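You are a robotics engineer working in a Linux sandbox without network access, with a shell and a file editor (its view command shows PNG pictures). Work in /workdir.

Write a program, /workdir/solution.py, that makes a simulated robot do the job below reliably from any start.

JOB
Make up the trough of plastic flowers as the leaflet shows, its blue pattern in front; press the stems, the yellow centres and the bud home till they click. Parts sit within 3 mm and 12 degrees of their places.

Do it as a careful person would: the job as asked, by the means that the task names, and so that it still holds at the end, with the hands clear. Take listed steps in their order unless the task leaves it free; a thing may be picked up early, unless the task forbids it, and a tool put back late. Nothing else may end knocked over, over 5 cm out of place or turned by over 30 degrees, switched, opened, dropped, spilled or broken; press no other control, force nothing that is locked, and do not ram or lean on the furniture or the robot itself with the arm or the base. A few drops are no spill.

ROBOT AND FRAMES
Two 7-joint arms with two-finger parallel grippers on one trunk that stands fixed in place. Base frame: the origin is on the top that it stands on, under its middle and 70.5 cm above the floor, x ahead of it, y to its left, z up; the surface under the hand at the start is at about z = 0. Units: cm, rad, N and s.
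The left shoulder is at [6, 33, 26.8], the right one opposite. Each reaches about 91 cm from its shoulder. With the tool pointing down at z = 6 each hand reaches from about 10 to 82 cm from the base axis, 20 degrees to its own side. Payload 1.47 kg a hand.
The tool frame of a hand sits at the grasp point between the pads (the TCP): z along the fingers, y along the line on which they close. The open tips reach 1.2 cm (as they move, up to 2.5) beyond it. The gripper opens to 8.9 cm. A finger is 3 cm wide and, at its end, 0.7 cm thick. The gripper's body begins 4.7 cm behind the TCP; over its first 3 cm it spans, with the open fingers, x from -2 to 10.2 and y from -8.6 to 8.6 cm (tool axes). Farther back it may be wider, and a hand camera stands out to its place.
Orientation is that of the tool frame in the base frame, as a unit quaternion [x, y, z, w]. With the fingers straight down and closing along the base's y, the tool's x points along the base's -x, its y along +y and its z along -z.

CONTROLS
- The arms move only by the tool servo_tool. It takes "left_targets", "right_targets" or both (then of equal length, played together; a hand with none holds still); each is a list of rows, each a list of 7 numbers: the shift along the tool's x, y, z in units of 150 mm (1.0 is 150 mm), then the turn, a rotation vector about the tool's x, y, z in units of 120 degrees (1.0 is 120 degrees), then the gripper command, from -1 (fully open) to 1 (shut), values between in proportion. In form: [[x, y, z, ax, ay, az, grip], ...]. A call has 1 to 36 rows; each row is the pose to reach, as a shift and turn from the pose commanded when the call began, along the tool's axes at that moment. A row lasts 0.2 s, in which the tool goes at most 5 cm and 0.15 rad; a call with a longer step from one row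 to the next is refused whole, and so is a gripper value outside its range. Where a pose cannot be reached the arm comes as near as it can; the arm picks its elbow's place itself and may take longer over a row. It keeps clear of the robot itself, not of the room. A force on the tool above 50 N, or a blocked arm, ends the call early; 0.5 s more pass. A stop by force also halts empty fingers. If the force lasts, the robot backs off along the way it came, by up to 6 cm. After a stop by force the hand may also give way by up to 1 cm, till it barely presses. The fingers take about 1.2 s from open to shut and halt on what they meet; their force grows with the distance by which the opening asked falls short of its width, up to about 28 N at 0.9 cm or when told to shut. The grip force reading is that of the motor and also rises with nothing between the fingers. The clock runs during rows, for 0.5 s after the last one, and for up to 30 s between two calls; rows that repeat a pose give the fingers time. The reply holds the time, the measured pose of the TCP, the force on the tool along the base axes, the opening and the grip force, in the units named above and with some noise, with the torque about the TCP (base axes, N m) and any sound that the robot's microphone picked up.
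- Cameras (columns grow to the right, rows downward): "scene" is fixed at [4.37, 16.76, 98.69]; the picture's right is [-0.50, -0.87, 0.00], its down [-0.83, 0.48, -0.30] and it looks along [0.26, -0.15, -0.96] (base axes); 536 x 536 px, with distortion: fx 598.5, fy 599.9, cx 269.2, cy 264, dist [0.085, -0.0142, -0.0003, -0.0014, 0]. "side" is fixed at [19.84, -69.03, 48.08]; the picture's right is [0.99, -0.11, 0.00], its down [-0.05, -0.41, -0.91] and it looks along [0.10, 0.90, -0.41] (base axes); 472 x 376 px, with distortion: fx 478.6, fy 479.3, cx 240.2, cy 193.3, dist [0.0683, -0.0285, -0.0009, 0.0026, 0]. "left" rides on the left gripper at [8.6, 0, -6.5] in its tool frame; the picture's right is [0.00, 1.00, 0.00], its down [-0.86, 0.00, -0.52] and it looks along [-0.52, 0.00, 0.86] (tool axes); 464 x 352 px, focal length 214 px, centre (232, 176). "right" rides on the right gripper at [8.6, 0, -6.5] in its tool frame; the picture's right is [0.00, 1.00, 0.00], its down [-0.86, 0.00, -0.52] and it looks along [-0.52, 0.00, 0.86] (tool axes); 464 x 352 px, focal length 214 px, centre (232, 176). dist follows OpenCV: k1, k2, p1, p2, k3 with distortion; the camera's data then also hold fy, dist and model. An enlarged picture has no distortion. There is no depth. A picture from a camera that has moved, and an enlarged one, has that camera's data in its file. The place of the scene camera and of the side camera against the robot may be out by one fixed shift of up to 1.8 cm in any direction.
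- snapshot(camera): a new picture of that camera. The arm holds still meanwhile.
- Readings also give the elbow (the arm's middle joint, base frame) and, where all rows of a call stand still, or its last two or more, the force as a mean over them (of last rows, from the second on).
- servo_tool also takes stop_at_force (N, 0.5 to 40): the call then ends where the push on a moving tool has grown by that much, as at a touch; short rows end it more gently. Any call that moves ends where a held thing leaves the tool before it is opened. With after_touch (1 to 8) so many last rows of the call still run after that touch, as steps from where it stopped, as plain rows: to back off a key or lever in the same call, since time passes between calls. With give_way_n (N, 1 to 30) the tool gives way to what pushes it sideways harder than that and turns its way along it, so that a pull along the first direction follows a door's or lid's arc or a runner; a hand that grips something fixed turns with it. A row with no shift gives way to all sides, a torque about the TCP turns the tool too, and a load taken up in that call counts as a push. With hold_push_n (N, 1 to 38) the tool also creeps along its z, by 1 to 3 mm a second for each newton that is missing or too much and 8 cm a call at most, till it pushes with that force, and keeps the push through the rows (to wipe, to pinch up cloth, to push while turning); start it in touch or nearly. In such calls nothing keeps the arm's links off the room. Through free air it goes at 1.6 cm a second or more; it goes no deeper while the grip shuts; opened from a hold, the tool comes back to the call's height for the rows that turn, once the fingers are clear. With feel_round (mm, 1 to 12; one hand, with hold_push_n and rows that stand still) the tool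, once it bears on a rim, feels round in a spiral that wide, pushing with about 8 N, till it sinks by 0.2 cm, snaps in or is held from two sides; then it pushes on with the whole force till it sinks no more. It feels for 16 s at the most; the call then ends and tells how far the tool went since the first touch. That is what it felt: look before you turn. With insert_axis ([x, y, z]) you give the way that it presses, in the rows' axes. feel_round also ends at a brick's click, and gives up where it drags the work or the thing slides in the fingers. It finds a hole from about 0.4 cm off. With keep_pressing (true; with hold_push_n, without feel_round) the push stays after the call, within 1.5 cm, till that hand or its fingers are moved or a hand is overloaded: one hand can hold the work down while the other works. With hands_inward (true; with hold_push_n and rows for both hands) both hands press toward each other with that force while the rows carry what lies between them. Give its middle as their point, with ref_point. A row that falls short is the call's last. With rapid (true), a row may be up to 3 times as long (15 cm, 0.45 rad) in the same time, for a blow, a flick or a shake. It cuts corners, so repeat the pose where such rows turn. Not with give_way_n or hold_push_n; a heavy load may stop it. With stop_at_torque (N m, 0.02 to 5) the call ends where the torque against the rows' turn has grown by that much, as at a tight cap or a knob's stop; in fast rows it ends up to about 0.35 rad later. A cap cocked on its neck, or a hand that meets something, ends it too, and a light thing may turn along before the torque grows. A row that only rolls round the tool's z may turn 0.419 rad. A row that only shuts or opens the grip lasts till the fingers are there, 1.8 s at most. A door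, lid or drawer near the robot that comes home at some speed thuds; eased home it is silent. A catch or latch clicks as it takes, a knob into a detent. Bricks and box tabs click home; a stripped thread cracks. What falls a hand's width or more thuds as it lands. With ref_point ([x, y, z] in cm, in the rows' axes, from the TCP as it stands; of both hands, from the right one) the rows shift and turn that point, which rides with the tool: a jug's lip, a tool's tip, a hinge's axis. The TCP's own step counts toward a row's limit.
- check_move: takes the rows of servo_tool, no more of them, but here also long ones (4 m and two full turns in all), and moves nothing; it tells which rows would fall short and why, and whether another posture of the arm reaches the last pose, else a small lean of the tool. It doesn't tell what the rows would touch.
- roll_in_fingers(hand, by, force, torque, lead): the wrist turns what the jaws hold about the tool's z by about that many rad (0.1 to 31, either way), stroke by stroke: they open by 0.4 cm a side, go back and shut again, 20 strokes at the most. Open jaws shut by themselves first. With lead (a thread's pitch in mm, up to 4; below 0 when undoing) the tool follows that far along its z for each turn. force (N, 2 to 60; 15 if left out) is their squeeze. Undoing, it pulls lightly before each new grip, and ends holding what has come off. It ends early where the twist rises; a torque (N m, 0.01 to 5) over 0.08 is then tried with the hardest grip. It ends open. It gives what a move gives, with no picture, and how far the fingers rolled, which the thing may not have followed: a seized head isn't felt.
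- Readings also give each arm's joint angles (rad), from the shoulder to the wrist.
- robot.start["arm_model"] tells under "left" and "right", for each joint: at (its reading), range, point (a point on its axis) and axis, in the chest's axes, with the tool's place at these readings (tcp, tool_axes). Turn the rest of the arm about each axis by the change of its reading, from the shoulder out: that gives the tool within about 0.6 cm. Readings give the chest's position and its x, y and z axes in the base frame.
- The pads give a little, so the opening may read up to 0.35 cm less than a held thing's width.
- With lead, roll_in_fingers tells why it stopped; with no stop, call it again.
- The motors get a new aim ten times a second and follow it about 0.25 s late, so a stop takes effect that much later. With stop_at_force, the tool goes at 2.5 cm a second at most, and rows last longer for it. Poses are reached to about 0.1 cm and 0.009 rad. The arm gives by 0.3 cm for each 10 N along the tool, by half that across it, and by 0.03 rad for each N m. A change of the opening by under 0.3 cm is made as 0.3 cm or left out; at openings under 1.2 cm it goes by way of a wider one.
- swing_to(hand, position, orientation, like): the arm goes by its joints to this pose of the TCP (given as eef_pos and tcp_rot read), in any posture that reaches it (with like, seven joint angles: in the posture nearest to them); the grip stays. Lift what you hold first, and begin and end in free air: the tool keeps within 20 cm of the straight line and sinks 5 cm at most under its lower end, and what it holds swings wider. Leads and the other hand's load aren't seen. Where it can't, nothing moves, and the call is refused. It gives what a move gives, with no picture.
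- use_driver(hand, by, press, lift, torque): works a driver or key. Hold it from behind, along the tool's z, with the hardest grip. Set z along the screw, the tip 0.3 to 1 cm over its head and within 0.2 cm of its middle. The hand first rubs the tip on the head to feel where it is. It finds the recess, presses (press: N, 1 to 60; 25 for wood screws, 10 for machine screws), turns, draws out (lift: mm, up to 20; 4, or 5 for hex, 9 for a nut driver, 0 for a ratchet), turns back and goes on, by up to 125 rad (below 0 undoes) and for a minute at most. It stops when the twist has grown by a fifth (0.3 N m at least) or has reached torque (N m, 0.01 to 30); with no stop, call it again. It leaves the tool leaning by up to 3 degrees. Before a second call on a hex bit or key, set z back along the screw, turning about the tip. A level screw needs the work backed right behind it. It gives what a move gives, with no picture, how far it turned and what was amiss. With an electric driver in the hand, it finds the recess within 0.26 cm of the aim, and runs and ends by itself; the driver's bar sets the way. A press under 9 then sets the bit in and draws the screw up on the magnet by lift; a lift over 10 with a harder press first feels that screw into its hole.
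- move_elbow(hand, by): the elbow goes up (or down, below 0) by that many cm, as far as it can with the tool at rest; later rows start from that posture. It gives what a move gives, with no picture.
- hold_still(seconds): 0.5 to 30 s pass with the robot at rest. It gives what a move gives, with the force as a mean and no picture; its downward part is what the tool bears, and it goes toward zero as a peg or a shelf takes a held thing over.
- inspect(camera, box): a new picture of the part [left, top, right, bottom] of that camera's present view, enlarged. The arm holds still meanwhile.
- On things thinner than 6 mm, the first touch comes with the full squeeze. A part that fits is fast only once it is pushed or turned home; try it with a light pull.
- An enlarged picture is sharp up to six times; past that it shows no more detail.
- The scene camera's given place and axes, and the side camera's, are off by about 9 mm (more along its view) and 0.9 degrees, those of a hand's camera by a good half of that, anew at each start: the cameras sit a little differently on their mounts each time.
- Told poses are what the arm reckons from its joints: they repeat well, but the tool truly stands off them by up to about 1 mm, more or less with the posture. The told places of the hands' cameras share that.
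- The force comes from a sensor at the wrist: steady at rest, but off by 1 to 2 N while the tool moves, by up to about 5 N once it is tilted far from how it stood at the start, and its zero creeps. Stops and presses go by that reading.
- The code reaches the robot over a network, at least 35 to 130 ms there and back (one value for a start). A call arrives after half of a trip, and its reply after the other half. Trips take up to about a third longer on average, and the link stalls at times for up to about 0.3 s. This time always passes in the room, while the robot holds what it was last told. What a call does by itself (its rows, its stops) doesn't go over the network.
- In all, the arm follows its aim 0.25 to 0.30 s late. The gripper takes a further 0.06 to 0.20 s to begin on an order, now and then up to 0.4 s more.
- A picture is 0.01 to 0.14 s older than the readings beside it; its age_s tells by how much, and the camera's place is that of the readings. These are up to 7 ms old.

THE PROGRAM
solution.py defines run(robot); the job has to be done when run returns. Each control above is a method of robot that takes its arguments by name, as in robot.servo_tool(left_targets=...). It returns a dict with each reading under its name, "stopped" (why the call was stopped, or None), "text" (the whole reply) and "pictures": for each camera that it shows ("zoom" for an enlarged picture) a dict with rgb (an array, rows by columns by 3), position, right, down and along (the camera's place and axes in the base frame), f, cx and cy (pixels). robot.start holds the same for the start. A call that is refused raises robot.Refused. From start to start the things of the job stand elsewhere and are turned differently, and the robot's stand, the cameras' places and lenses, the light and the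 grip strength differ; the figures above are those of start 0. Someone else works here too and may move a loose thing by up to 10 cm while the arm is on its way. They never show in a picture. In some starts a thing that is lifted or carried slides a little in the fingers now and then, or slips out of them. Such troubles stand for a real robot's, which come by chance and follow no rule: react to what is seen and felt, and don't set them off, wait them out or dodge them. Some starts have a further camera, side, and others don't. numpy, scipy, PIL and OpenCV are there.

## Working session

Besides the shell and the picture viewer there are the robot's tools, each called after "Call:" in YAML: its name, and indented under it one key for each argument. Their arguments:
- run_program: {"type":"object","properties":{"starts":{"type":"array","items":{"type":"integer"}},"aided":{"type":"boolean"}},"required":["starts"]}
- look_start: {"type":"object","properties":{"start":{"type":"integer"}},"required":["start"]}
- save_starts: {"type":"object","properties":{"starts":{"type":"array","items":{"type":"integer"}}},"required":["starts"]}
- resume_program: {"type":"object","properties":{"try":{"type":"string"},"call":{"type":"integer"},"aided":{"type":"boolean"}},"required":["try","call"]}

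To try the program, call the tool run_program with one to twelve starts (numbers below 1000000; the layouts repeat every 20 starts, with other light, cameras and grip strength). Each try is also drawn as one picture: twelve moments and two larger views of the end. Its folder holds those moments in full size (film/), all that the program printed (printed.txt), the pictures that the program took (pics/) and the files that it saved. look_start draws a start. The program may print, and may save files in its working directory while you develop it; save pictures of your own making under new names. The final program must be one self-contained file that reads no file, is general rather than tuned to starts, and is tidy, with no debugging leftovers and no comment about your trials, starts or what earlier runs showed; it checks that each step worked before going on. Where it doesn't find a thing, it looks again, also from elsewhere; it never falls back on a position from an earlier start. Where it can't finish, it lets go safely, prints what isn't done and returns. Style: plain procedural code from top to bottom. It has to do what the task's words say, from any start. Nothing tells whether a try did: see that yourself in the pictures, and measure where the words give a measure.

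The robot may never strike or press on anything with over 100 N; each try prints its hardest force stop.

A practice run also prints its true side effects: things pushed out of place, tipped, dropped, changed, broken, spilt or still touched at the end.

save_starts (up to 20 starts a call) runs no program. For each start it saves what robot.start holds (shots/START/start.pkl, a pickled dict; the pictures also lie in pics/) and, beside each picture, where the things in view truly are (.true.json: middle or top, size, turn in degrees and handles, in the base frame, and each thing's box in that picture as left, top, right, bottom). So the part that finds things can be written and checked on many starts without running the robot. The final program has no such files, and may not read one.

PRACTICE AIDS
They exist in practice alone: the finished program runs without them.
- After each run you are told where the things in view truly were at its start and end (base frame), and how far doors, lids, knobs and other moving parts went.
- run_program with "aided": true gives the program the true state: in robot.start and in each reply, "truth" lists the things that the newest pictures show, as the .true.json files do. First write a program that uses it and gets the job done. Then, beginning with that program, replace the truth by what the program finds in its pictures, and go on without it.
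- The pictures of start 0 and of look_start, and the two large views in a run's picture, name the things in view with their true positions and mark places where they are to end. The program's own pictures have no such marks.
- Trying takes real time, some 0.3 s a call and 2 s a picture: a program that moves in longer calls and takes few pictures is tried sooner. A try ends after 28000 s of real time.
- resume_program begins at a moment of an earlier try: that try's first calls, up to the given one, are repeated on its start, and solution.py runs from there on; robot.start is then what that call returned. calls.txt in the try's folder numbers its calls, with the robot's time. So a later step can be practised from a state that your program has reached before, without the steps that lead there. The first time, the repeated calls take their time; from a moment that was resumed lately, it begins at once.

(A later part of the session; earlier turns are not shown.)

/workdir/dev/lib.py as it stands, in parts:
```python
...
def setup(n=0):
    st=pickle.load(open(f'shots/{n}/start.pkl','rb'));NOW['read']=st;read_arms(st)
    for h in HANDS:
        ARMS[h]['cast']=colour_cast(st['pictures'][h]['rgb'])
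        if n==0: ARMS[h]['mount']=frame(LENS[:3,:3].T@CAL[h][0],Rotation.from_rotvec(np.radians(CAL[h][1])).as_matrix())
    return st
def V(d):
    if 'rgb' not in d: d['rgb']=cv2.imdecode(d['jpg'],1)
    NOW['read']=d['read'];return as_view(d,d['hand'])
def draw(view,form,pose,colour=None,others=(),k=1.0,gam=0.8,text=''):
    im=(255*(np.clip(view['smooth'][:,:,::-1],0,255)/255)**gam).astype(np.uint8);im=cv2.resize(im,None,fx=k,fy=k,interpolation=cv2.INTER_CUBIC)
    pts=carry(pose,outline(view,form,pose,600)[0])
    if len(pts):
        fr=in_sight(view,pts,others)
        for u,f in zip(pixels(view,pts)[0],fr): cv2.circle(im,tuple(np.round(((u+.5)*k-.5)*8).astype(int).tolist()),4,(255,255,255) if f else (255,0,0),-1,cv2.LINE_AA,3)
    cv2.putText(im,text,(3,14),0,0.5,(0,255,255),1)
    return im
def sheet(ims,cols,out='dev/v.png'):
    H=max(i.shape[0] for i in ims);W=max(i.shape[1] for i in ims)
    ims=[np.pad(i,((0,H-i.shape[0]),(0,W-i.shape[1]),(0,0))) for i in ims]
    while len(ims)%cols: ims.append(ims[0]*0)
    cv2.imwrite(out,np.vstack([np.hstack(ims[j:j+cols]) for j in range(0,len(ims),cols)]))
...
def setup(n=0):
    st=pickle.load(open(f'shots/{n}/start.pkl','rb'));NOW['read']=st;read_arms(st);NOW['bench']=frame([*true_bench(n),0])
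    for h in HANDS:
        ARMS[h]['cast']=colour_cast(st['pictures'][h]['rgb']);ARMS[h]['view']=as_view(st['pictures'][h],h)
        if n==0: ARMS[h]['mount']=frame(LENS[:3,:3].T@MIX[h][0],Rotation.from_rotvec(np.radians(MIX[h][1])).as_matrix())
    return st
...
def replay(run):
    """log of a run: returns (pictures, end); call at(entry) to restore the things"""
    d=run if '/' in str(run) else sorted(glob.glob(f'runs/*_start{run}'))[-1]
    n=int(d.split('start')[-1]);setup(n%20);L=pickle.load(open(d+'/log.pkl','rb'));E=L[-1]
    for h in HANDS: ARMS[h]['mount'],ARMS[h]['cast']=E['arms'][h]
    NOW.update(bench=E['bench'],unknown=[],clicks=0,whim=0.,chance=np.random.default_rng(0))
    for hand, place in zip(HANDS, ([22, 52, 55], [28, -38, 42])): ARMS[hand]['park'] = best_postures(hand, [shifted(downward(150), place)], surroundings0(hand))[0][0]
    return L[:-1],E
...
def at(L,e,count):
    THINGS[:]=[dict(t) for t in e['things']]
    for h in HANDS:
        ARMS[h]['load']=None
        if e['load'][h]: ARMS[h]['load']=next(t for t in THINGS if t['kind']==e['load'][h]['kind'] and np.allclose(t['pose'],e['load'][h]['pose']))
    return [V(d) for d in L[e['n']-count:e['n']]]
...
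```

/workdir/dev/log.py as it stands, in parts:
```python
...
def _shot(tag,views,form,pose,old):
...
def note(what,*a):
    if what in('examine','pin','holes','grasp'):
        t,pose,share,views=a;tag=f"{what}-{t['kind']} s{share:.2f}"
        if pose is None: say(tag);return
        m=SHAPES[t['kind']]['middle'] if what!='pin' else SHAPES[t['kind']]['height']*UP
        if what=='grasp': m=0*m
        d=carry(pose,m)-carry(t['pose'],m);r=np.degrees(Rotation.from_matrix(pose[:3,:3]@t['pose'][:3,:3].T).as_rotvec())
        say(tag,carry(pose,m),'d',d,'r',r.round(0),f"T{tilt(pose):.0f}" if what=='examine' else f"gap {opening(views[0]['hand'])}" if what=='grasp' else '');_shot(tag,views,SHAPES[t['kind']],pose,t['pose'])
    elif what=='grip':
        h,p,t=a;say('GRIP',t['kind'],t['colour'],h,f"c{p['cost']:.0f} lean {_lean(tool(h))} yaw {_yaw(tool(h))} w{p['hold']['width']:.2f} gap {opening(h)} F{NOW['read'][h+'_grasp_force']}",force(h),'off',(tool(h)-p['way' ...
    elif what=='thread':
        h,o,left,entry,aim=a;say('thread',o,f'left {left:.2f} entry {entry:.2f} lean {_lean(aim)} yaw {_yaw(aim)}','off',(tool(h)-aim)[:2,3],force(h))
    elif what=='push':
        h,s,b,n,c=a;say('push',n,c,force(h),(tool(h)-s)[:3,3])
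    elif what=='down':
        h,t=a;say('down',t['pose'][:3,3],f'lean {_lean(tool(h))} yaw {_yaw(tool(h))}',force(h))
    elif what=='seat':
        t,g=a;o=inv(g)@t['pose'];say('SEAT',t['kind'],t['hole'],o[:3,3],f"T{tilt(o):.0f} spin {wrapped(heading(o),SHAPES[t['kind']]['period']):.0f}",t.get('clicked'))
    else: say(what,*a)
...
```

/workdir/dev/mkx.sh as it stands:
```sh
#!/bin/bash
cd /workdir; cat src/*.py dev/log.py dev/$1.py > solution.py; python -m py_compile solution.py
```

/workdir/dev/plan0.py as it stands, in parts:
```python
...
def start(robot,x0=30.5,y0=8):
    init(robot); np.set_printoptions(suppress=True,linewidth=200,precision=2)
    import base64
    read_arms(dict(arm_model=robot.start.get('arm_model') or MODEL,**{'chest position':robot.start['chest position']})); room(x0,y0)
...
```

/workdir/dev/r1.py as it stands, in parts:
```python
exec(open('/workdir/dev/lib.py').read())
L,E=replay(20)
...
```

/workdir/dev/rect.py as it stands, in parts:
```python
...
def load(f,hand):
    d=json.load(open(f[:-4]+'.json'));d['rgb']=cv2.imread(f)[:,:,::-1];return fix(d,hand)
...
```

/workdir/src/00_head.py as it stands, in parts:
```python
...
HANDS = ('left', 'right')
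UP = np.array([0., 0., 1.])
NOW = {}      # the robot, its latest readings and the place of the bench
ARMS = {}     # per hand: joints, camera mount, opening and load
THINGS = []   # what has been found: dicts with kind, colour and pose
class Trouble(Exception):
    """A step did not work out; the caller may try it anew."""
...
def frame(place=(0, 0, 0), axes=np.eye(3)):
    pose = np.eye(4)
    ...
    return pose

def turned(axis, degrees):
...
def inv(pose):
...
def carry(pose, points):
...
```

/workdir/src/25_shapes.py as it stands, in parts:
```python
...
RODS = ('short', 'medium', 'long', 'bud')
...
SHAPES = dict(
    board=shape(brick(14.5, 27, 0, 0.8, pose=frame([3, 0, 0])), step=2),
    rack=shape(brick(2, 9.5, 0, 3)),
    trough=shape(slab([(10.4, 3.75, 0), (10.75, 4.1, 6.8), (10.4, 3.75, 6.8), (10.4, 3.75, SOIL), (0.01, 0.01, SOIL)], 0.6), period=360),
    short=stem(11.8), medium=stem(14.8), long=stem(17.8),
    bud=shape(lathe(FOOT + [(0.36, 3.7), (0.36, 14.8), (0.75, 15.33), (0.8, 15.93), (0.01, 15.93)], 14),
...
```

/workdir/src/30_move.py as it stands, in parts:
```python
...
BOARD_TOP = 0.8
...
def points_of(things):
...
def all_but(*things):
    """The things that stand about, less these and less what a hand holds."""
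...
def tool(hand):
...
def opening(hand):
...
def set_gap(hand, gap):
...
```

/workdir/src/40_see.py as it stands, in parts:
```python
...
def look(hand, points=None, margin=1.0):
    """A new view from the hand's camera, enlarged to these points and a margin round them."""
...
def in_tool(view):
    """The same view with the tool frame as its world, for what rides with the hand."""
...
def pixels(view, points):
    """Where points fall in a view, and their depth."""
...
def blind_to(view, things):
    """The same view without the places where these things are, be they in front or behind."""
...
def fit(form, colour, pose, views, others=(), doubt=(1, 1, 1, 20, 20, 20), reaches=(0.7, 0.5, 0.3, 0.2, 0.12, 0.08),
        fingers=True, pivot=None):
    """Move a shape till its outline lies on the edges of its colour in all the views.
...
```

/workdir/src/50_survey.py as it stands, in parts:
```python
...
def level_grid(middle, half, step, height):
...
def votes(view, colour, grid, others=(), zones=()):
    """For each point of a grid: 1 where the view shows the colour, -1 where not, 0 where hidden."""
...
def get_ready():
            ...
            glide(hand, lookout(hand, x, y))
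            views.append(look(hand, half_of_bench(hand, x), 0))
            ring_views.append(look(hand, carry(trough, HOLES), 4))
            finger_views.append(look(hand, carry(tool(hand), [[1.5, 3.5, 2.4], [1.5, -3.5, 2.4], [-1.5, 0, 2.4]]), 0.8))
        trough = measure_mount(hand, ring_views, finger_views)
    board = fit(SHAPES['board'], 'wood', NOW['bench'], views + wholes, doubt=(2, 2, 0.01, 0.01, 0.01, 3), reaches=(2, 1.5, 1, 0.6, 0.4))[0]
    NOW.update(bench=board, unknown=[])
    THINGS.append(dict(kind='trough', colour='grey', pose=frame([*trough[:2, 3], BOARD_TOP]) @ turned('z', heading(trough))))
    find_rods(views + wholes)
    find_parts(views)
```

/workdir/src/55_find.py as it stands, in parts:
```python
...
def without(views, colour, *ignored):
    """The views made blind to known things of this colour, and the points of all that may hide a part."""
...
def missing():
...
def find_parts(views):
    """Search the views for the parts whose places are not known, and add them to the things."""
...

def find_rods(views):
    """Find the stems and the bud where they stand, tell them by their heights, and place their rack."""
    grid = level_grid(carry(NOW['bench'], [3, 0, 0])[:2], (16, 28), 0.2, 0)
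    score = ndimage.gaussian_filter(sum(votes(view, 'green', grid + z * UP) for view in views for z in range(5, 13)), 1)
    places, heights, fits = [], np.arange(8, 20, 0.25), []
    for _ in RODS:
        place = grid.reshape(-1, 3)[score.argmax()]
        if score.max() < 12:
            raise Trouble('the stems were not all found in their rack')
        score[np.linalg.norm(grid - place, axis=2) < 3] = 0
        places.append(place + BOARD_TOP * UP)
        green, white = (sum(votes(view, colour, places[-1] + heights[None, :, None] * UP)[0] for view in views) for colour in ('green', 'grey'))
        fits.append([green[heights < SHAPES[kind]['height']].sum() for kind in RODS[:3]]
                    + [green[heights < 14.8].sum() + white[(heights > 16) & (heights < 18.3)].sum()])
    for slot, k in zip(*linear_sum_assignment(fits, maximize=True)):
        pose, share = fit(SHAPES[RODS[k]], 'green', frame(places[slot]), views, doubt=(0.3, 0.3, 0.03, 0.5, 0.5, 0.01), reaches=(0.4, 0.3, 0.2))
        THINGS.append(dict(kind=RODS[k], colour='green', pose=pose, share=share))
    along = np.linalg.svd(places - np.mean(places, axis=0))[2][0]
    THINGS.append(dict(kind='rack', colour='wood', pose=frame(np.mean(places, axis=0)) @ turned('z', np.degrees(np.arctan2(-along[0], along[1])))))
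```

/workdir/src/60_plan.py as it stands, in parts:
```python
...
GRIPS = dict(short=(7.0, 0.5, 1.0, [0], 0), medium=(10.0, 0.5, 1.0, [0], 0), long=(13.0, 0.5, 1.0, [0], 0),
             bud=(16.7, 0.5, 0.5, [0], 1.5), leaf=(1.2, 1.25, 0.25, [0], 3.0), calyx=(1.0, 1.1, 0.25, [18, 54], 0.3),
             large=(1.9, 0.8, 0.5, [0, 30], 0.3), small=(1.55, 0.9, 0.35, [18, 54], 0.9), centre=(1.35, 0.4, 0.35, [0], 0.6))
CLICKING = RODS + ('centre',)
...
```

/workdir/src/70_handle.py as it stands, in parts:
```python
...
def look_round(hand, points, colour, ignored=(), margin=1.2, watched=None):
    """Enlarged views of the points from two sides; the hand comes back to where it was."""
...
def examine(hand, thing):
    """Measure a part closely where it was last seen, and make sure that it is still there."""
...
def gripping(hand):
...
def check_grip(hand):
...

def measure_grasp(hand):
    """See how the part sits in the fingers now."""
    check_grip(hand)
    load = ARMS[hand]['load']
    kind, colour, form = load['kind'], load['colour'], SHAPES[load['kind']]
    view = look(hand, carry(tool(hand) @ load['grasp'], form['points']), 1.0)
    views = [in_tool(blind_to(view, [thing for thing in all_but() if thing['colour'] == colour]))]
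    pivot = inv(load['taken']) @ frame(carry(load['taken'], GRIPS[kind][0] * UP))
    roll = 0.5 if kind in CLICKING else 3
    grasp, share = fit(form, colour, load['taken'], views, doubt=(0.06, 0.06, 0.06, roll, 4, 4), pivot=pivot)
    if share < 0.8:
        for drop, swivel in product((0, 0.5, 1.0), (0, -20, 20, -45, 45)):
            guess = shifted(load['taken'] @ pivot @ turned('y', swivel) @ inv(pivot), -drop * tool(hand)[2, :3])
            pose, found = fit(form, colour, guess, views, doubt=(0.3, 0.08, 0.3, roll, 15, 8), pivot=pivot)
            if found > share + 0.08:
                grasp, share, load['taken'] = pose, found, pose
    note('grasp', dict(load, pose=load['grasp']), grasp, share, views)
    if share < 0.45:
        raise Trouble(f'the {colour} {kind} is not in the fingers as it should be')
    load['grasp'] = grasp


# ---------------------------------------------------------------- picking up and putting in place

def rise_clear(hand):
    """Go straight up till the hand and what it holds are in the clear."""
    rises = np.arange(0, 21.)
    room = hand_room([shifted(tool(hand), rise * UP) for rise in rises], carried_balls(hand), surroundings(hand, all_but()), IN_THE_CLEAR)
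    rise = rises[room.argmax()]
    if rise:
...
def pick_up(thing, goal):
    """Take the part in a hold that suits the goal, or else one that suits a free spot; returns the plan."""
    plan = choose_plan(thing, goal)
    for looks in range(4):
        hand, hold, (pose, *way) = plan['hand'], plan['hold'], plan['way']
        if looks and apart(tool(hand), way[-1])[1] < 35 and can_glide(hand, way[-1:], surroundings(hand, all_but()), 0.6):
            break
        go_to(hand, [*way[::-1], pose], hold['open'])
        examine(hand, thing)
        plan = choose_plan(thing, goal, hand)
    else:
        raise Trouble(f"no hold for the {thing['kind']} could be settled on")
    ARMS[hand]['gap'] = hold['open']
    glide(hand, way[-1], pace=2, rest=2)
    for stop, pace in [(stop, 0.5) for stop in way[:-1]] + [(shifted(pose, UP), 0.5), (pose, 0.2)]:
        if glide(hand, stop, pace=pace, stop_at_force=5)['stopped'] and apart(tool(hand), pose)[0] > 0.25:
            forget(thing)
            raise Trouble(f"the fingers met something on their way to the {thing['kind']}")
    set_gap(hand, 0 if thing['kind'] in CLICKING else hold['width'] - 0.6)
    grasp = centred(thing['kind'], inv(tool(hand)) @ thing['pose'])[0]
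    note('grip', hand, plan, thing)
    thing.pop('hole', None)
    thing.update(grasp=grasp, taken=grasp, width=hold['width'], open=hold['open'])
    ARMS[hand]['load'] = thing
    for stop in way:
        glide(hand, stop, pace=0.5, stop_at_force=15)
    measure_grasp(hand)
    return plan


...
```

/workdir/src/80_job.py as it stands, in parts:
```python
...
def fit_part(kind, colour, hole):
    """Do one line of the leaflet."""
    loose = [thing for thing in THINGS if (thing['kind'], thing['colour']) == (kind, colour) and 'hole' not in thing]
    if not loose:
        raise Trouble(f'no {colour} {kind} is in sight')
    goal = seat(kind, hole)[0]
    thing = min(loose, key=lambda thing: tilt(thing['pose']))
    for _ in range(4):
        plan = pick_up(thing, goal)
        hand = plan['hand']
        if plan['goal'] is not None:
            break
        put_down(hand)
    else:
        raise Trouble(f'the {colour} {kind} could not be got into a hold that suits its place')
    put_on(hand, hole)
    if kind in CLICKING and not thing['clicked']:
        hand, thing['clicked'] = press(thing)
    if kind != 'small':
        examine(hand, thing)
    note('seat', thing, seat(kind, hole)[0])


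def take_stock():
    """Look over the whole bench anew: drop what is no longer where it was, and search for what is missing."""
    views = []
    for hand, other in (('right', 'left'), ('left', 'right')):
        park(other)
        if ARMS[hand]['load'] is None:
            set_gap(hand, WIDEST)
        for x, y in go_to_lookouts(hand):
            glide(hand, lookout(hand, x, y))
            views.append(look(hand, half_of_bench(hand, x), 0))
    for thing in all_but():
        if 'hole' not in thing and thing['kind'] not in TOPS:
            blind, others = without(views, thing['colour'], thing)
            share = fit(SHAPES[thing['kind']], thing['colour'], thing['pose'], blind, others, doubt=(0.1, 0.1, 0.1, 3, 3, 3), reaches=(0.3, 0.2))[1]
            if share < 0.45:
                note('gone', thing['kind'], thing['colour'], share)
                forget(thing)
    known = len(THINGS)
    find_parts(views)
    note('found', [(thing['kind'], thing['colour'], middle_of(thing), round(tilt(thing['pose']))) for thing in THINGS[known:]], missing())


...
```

View /workdir/dev/v.png

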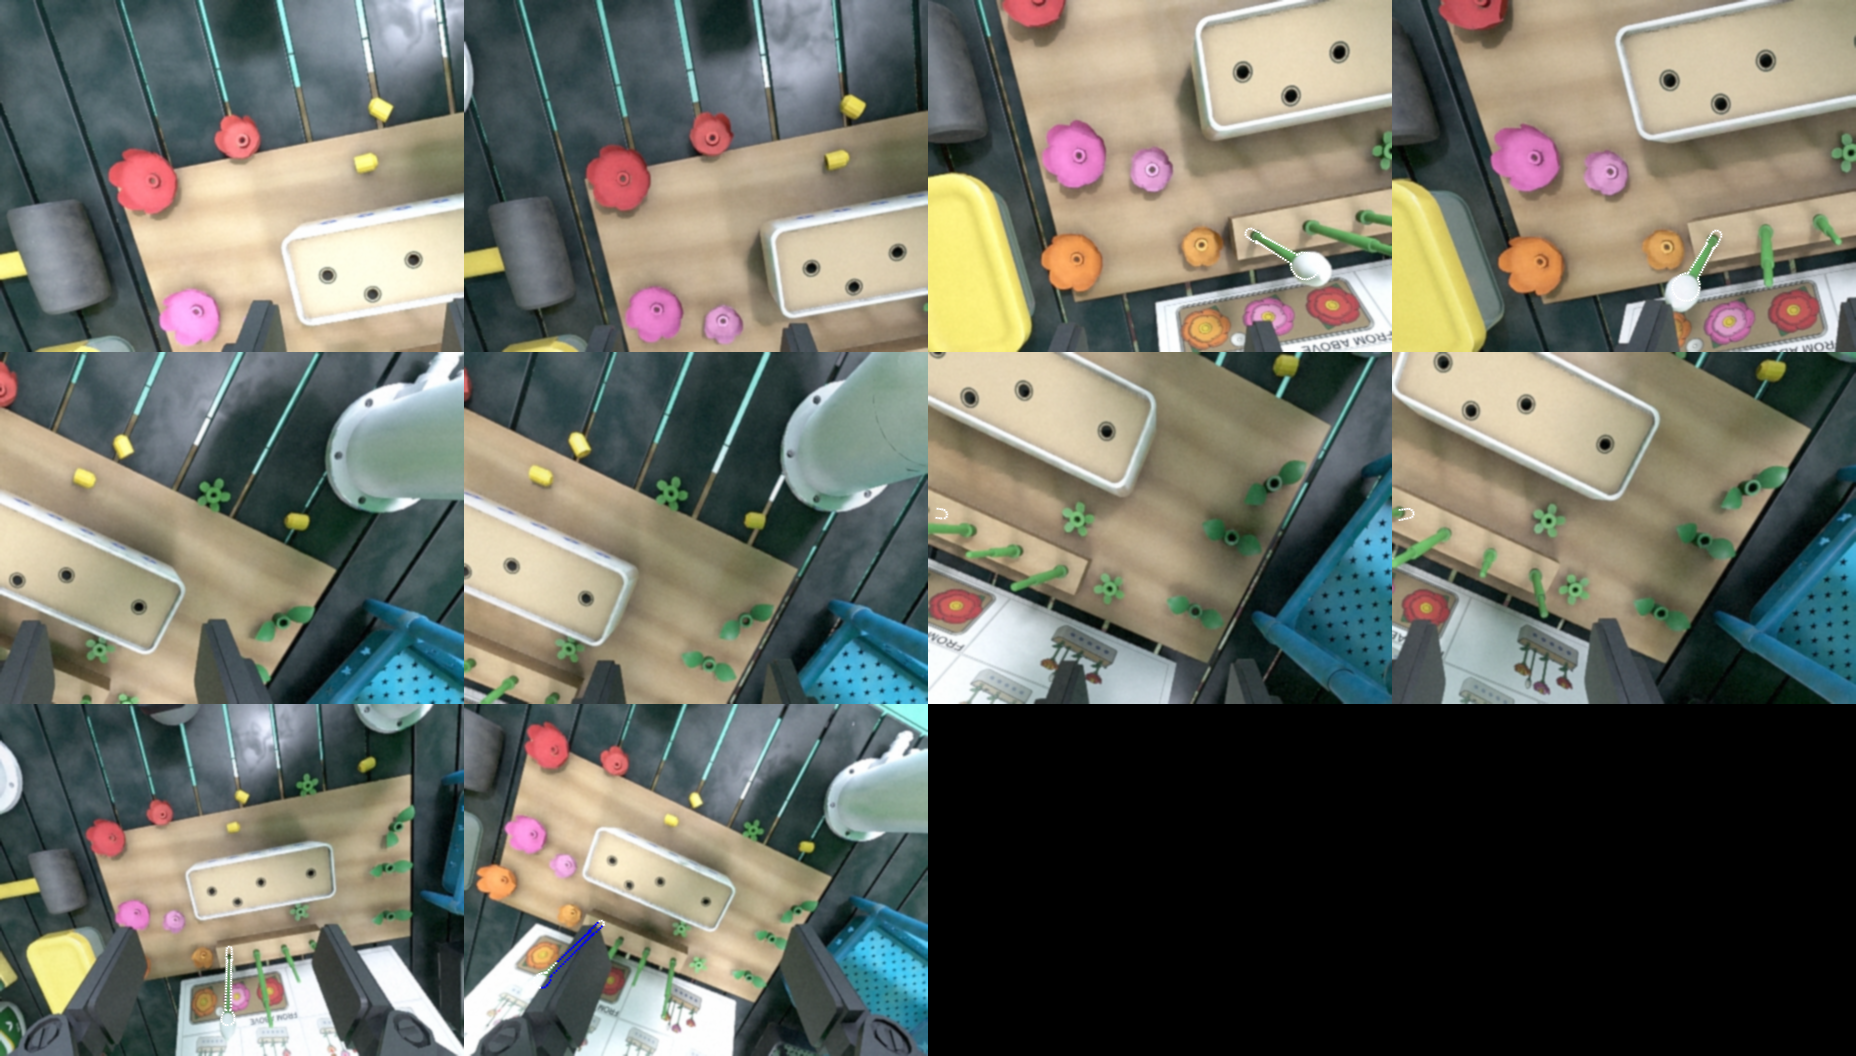

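```bash
cd /workdir; cat > dev/r2.py <<'E'
exec(open('/workdir/dev/lib.py').read())
L,E=replay(22);ims=[]
for e in E['views']:
    if e['tag'].startswith('grasp-leaf') and round(e['time']) in (307,386,542,695):
        v=in_tool(at(L,e,1)[0]);im=draw(v,SHAPES['leaf'],e['old'],k=2,gam=.6)
        for r,z in((.79,1.37),(.52,1.37)):
            a=np.linspace(0,6.28,40)
            for u in pixels(v,carry(e['old'],np.c_[r*np.cos(a),r*np.sin(a),a*0+z]))[0]: cv2.circle(im,tuple(np.round(((u+.5)*2-.5)*8).astype(int).tolist()),8,(0,0,255),-1,cv2.LINE_AA,3)
        ims.append(im[:,150:-150])
sheet(ims,2)
E
python dev/r2.py
```

```text
(no output)
```

View /workdir/dev/v.png

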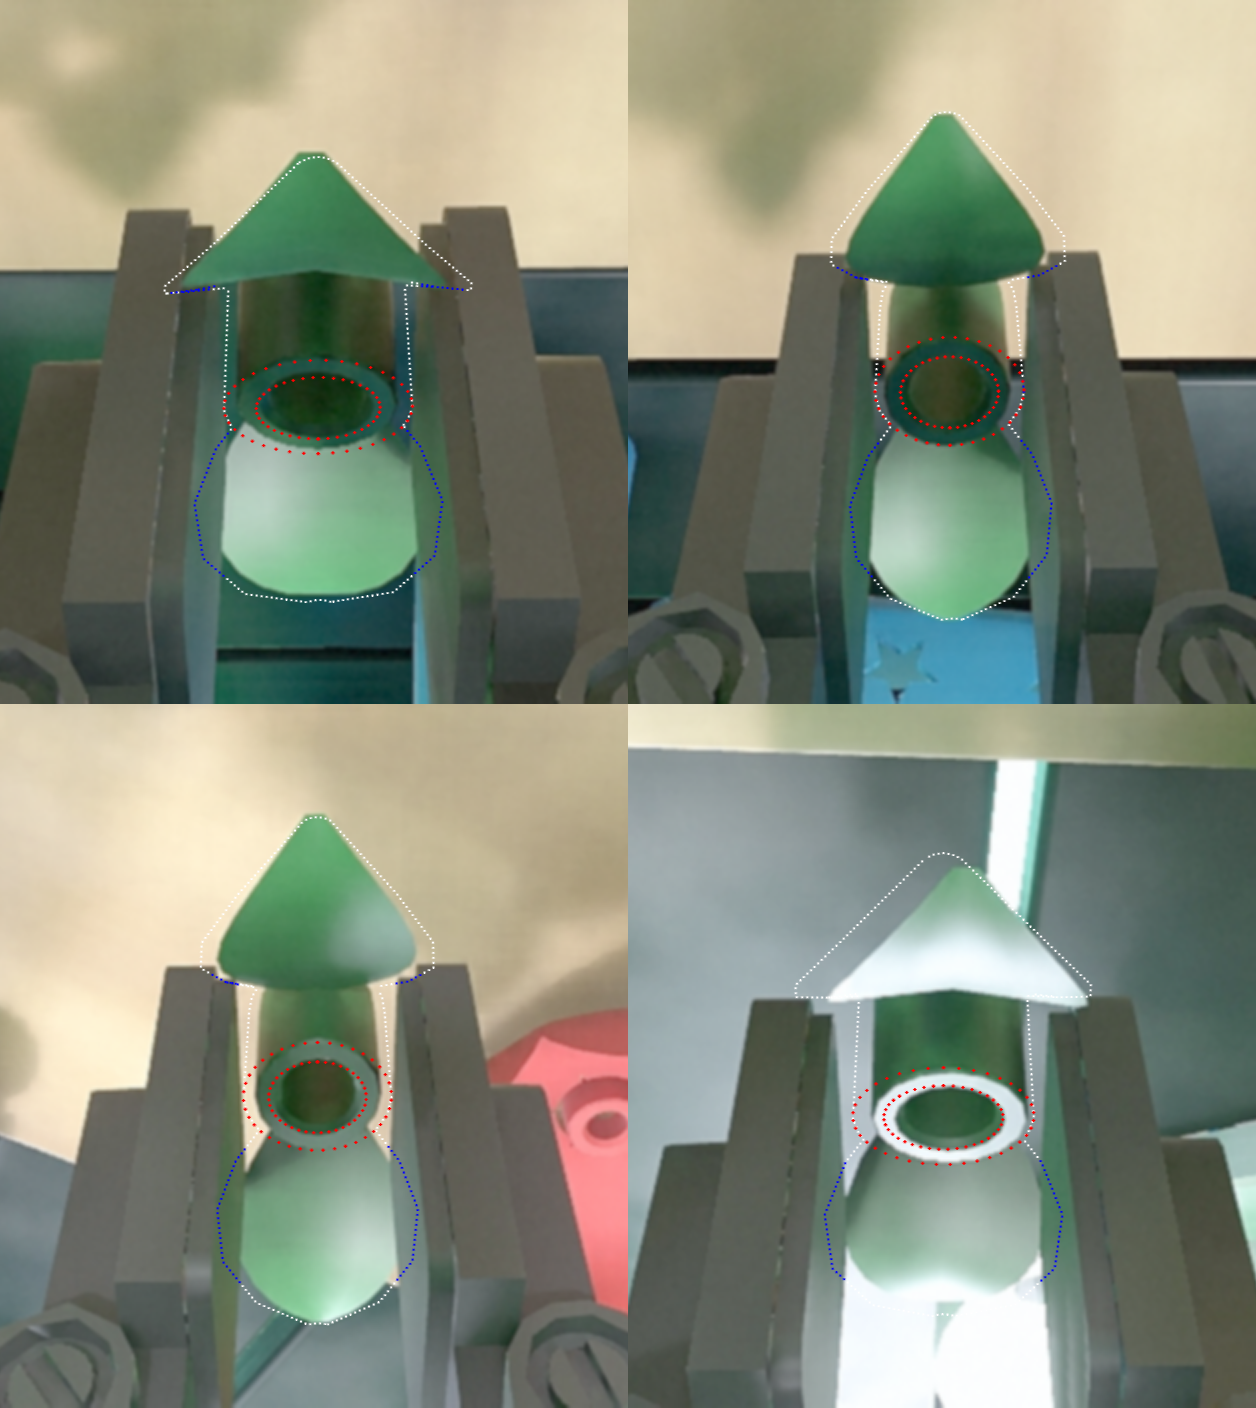

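```bash
cd /workdir; cat > dev/r1.py <<'E'
exec(open('/workdir/dev/lib.py').read())
for d in sorted(glob.glob('runs/01[789]_start*')):
    n=int(d.split('start')[-1]);setup(n%20);L=pickle.load(open(d+'/log.pkl','rb'));E=L[-1];E=E.get('arms',E)
    for h in HANDS: ARMS[h]['mount'],ARMS[h]['cast']=E[h]
    vs=[V(x) for x in L[:26] if 'jpg' in x]
    views=[v for v in vs if v['f']<400];B=NOW['bench'];THINGS[:]=[]
    heights=np.arange(8,20,.25);print(d,len(views))
    for k,y in zip(('short','medium','long','bud'),(2.5,7.5,-2.5,-7.5)):
        p=carry(B,[13.5,y,.8])
        g=sum(votes(v,'green',p+heights[None,:,None]*UP)[0] for v in views)
        r=[fit(SHAPES[q],'green',frame(p),views,doubt=(0.3,0.3,0.03,0.5,0.5,0.01),reaches=(0.4,0.3,0.2))[1] for q in RODS]
        print('  ',k.ljust(7),np.round(r,2),np.round([g[heights<h].sum() for h in (11.8,14.8,17.8,14.2)]))
E
python dev/r1.py
```

```text
runs/017_start21 10
   short   [0.68 0.55 0.46 0.43] [88. 59. 25. 70.]
   medium  [0.55 0.7  0.54 0.42] [48. 84. 69. 75.]
   long    [0.56 0.62 0.72 0.54] [ 76. 114. 149. 105.]
   bud     [0.46 0.55 0.47 0.54] [64. 86. 42. 82.]
runs/017_start22 10
   short   [0.76 0.6  0.47 0.43] [88. 46. -6. 60.]
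   medium  [0.63 0.72 0.58 0.52] [ 64. 112.  78. 100.]
   long    [0.58 0.69 0.8  0.57] [ 77. 125. 165. 113.]
   bud     [0.56 0.57 0.51 0.59] [65. 96. 52. 96.]
runs/017_start24 10
   short   [0.72 0.59 0.49 0.44] [71. 38. 11. 47.]
   medium  [0.62 0.8  0.61 0.52] [56. 91. 69. 83.]
   long    [0.58 0.65 0.78 0.58] [ 50.  85. 109.  77.]
   bud     [0.63 0.63 0.47 0.57] [52. 85. 43. 85.]
runs/017_start34 10
   short   [0.74 0.55 0.51 0.42] [83. 43.  9. 57.]
   medium  [0.58 0.74 0.53 0.43] [48. 83. 59. 75.]
   long    [0.61 0.62 0.8  0.61] [ 73. 121. 150. 109.]
   bud     [0.54 0.55 0.46 0.56] [52. 82. 48. 82.]
runs/017_start35 10
   short   [0.74 0.57 0.48 0.47] [86. 46. -1. 60.]
   medium  [0.61 0.76 0.57 0.53] [48. 84. 68. 75.]
   long    [0.6  0.67 0.78 0.62] [ 79. 127. 164. 115.]
   bud     [0.57 0.6  0.41 0.52] [55. 83. 39. 83.]
runs/017_start38 10
   short   [0.64 0.56 0.5  0.47] [39. 35. 27. 35.]
   medium  [0.64 0.78 0.59 0.46] [57. 93. 68. 84.]
   long    [0.61 0.68 0.78 0.6 ] [ 57.  83. 107.  77.]
   bud     [0.56 0.52 0.41 0.59] [58. 91. 54. 86.]
runs/018_start20 10
   short   [0.76 0.57 0.48 0.43] [80. 43. -1. 56.]
   medium  [0.53 0.69 0.49 0.44] [48. 84. 62. 75.]
   long    [0.6  0.65 0.79 0.59] [ 69. 117. 157. 105.]
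   bud     [0.49 0.54 0.39 0.51] [48. 76. 34. 76.]
runs/018_start22 10
   short   [0.76 0.6  0.49 0.45] [ 86.  41. -10.  55.]
   medium  [0.65 0.73 0.58 0.5 ] [ 64. 112.  76. 100.]
   long    [0.58 0.67 0.8  0.62] [ 76. 124. 163. 112.]
   bud     [0.57 0.56 0.49 0.58] [64. 94. 51. 94.]
runs/019_start20 10
   short   [0.75 0.54 0.46 0.4 ] [ 79.  33. -12.  47.]
   medium  [0.54 0.67 0.52 0.45] [48. 83. 57. 75.]
   long    [0.6  0.63 0.78 0.57] [ 70. 118. 158. 106.]
   bud     [0.49 0.49 0.4  0.49] [48. 69. 28. 70.]
runs/019_start22 10
   short   [0.78 0.61 0.47 0.43] [87. 46. -6. 60.]
   medium  [0.64 0.74 0.58 0.5 ] [ 64. 111.  78. 100.]
   long    [0.57 0.66 0.81 0.62] [ 78. 126. 165. 114.]
   bud     [0.57 0.58 0.49 0.58] [66. 96. 53. 95.]
```

```bash
cd /workdir; python - <<'E'
p='src/70_handle.py';s=open(p).read()
a=s.index("def measure_grasp(hand):");b=s.index("# ---------------------------------------------------------------- picking up")
s=s[:a]+'''def measure_grasp(hand):
    """See how the part sits in the fingers now. The grip squashes it a little; it may have slid down or swivelled."""
    check_grip(hand)
    load = ARMS[hand]['load']
    kind, colour, taken = load['kind'], load['colour'], load['taken']
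    squash = frame(axes=np.diag([1, np.clip(opening(hand) / load['width'], 0.7, 1), 1]))
    form = dict(SHAPES[kind], points=carry(inv(taken) @ squash @ taken, SHAPES[kind]['points']))
    view = look(hand, carry(tool(hand) @ load['grasp'], form['points']), 1.0)
    views = [in_tool(blind_to(view, [thing for thing in all_but() if thing['colour'] == colour]))]
    down = -tool(hand)[2, :3]
    pivot = inv(taken) @ frame(carry(taken, GRIPS[kind][0] * UP)) @ turned('y', np.degrees(np.arctan2(down[0], down[2])))
    roll = 0.5 if kind in CLICKING else 2
    grasp, share = fit(form, colour, taken, views, doubt=(0.03, 0.04, 0.1, roll, 3, 4), pivot=pivot)
    if share < 0.7:
        guesses = [taken @ pivot @ frame(drop * UP) @ turned('y', swivel) @ inv(pivot)
                   for drop, swivel in product((0, 0.5, 1.0, 1.6), (0, -20, 20, -45, 45))]
        pose, found = max((fit(form, colour, guess, views, doubt=(0.1, 0.04, 0.3, roll, 15, 6), pivot=pivot) for guess in guesses),
                          key=lambda result: result[1])
        if found > max(share + 0.15, 0.55):
            grasp, share, load['taken'] = pose, found, pose
        elif share < 0.5:
            grasp = taken
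    note('grasp', dict(load, pose=load['grasp']), grasp, share, views, form)
    if share < 0.25:
        raise Trouble(f'the {colour} {kind} is not in the fingers as it should be')
    load['grasp'] = grasp


'''+s[b:]
s=s.replace("""    set_gap(hand, 0 if thing['kind'] in CLICKING else hold['width'] - 0.6)
""","""    set_gap(hand, 0 if thing['kind'] in CLICKING else hold['width'] - 0.55)
    if not gripping(hand) and ARMS[hand]['gap']:
        set_gap(hand, ARMS[hand]['gap'] - 0.35)
""")
open(p,'w').write(s)

p='src/55_find.py';s=open(p).read()
a=s.index("def find_rods(views):")
s=s[:a]+'''def find_rods(views):
    """Search for missing stems, and the bud, where they stand upright; tell them by their outlines and heights."""
    kinds = [kind for kind, _ in missing() if kind in RODS]
    blind, others = without(views, 'green')
    grid = level_grid(carry(NOW['bench'], [3, 0, 0])[:2], (16, 28), 0.2, 0)
    score = ndimage.gaussian_filter(sum(votes(view, 'green', grid + z * UP, others) for view in blind for z in range(5, 13)), 1)
    heights, fits, scores = np.arange(8, 20, 0.25), [], []
    while len(fits) < len(kinds) and score.max() > 12:
        place = grid.reshape(-1, 3)[score.argmax()] + BOARD_TOP * UP
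        score[np.linalg.norm(grid - place, axis=2) < 3] = 0
        green = sum(votes(view, 'green', place + heights[None, :, None] * UP, others)[0] for view in blind)
        fits.append([fit(SHAPES[kind], 'green', frame(place), blind, others, doubt=(0.3, 0.3, 0.03, 0.5, 0.5, 0.01), reaches=(0.4, 0.3, 0.2))
                     for kind in kinds])
        scores.append([share + green[heights < (14.2 if kind == 'bud' else SHAPES[kind]['height'])].sum() / 300
                       for kind, (_, share) in zip(kinds, fits[-1])])
    for slot, k in zip(*linear_sum_assignment(np.reshape(scores, (len(fits), len(kinds))), maximize=True)):
        if fits[slot][k][1] > 0.3:
            THINGS.append(dict(kind=kinds[k], colour='green', pose=fits[slot][k][0]))


def place_rack():
    """The rack lies along the row in which the stems and the bud stand at the start."""
    places = np.array([thing['pose'][:3, 3] for thing in THINGS if thing['kind'] in RODS])
    if len(places) < len(RODS):
        raise Trouble('the stems were not all found in their rack')
    along = np.linalg.svd(places - places.mean(0))[2][0]
    THINGS.append(dict(kind='rack', colour='wood', pose=frame([*places.mean(0)[:2], BOARD_TOP]) @ turned('z', np.degrees(np.arctan2(-along[0], along[1])))))
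'''
open(p,'w').write(s)
p='src/50_survey.py';s=open(p).read()
s=s.replace("    find_rods(views + wholes)\n","    find_rods(views + wholes)\n    place_rack()\n")
open(p,'w').write(s)
p='dev/log.py';s=open(p).read()
s=s.replace("t,pose,share,views=a;","t,pose,share,views=a[:4];").replace("_shot(tag,views,SHAPES[t['kind']],pose,t['pose'])","_shot(tag,views,a[4] if len(a)>4 else SHAPES[t['kind']],pose,t['pose'])")
open(p,'w').write(s)
p='src/80_job.py';s=open(p).read()
s=s.replace("""    if kind != 'small':
        examine(hand, thing)
""","""    if kind != 'small':
        examine(hand, thing)
    else:
        note('examine', thing, thing['pose'], 0, look_round(hand, points_of([thing])[:-1], None, [thing]))
""").replace("    find_parts(views)\n","    find_rods(views)\n    find_parts(views)\n")
open(p,'w').write(s)
E
cat > dev/r2.py <<'E'
exec(open('/workdir/dev/lib.py').read())
L,E=replay(22);ims=[]
def note(what,t,pose,share,views,form):
    print(e['tag'],round(e['time']),round(share,2),(pose-t['taken'])[:3,3],np.degrees(Rotation.from_matrix(pose[:3,:3]@t['taken'][:3,:3].T).as_rotvec()));ims.append(draw(views[0],form,pose))
for e in E['views']:
    if e['tag'].startswith('grasp'):
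        v=at(L,e,1)[0];look=lambda *a:v;ld=ARMS['left']['load']
        if round(e['time']) in (307,386,542,695): first=e['old']
        if ld['kind']=='leaf': ld['taken']=first
        try: measure_grasp('left')
        except Trouble as x: print(x)
sheet(ims[-7:],4)
E
python dev/r2.py
```

```text
grasp-short s0.89 90 0.88 [-0.011  0.036 -0.011] [-0.251 -0.077  0.064]
grasp-short s0.98 102 1.0 [ 0.044 -0.001 -0.078] [0.044 0.472 1.621]
grasp-medium s0.99 153 1.0 [ 0.107 -0.037 -0.03 ] [ 0.215  0.624 -0.547]
grasp-medium s0.90 166 0.89 [ 0.007 -0.044  0.001] [ 0.262  0.043 -0.386]
grasp-long s0.93 228 0.93 [-0.009 -0.061  0.024] [ 0.273 -0.048 -0.801]
grasp-long s0.98 240 0.99 [ 0.059 -0.062 -0.004] [0.296 0.256 1.194]
grasp-leaf s0.80 307 0.82 [0.019 0.014 0.037] [-1.102  0.184 -0.075]
grasp-leaf s0.75 319 0.86 [ 0.019 -0.005  0.05 ] [-0.17   0.216 -0.543]
grasp-leaf s0.71 386 0.77 [-0.002 -0.017 -0.013] [ 0.169  0.221 -0.031]
grasp-leaf s0.89 399 0.93 [ 0.003 -0.034 -0.01 ] [ 0.913  0.272 -0.112]
grasp-leaf s0.82 542 0.85 [ 0.005 -0.004  0.008] [ 0.601 -0.081 -0.406]
grasp-leaf s0.88 555 0.95 [0.003 0.001 0.013] [ 0.648 -0.074 -0.209]
grasp-leaf s0.43 695 0.38 [0. 0. 0.] [0. 0. 0.]
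```

View /workdir/dev/v.png

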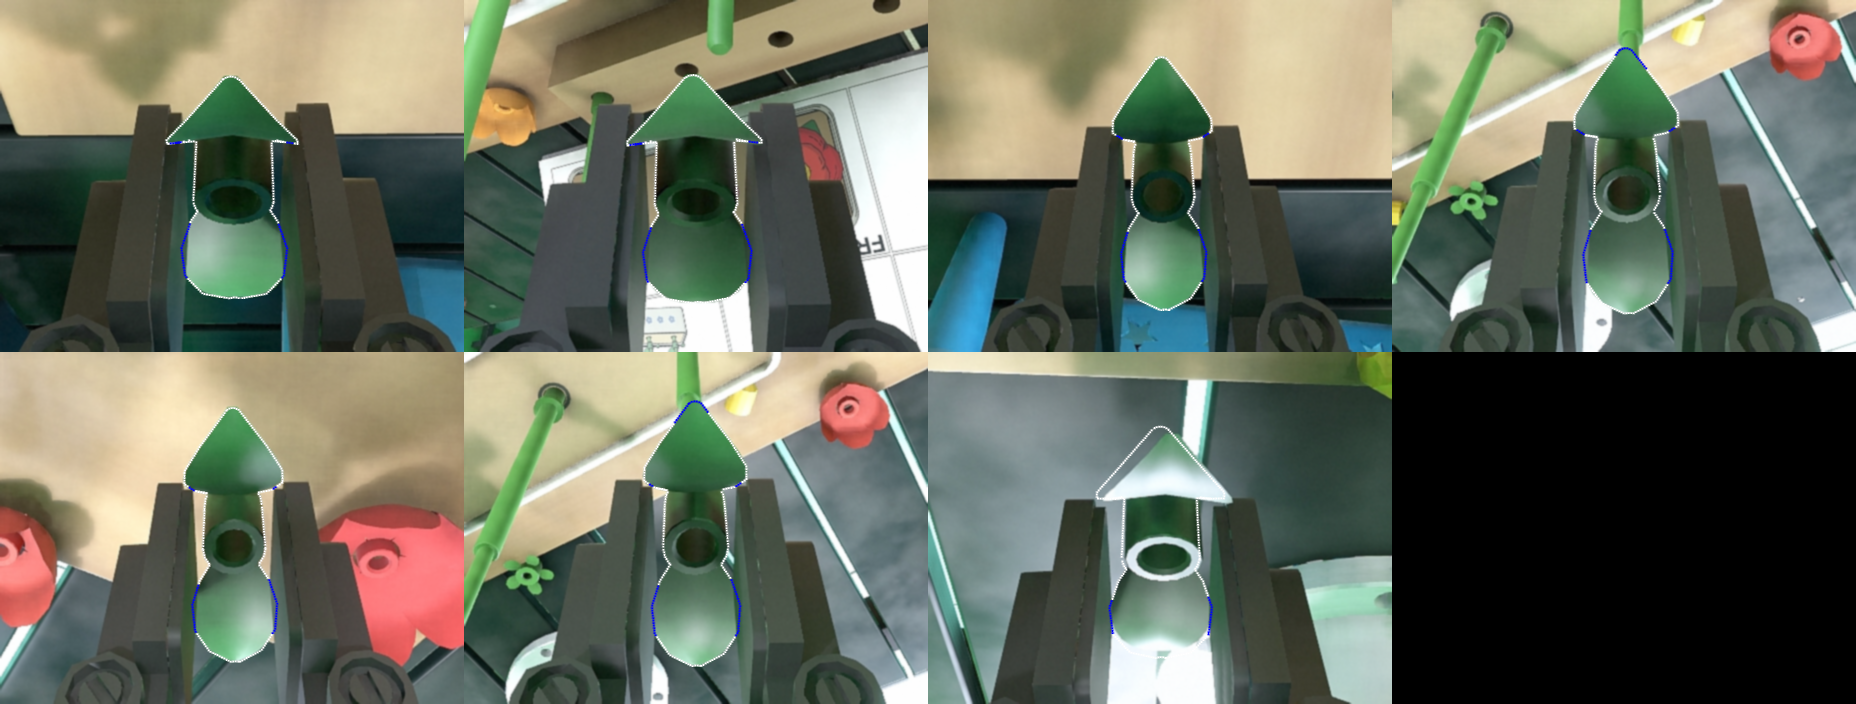

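```bash
cd /workdir; dev/mkx.sh t11
```

```text
(no output)
```

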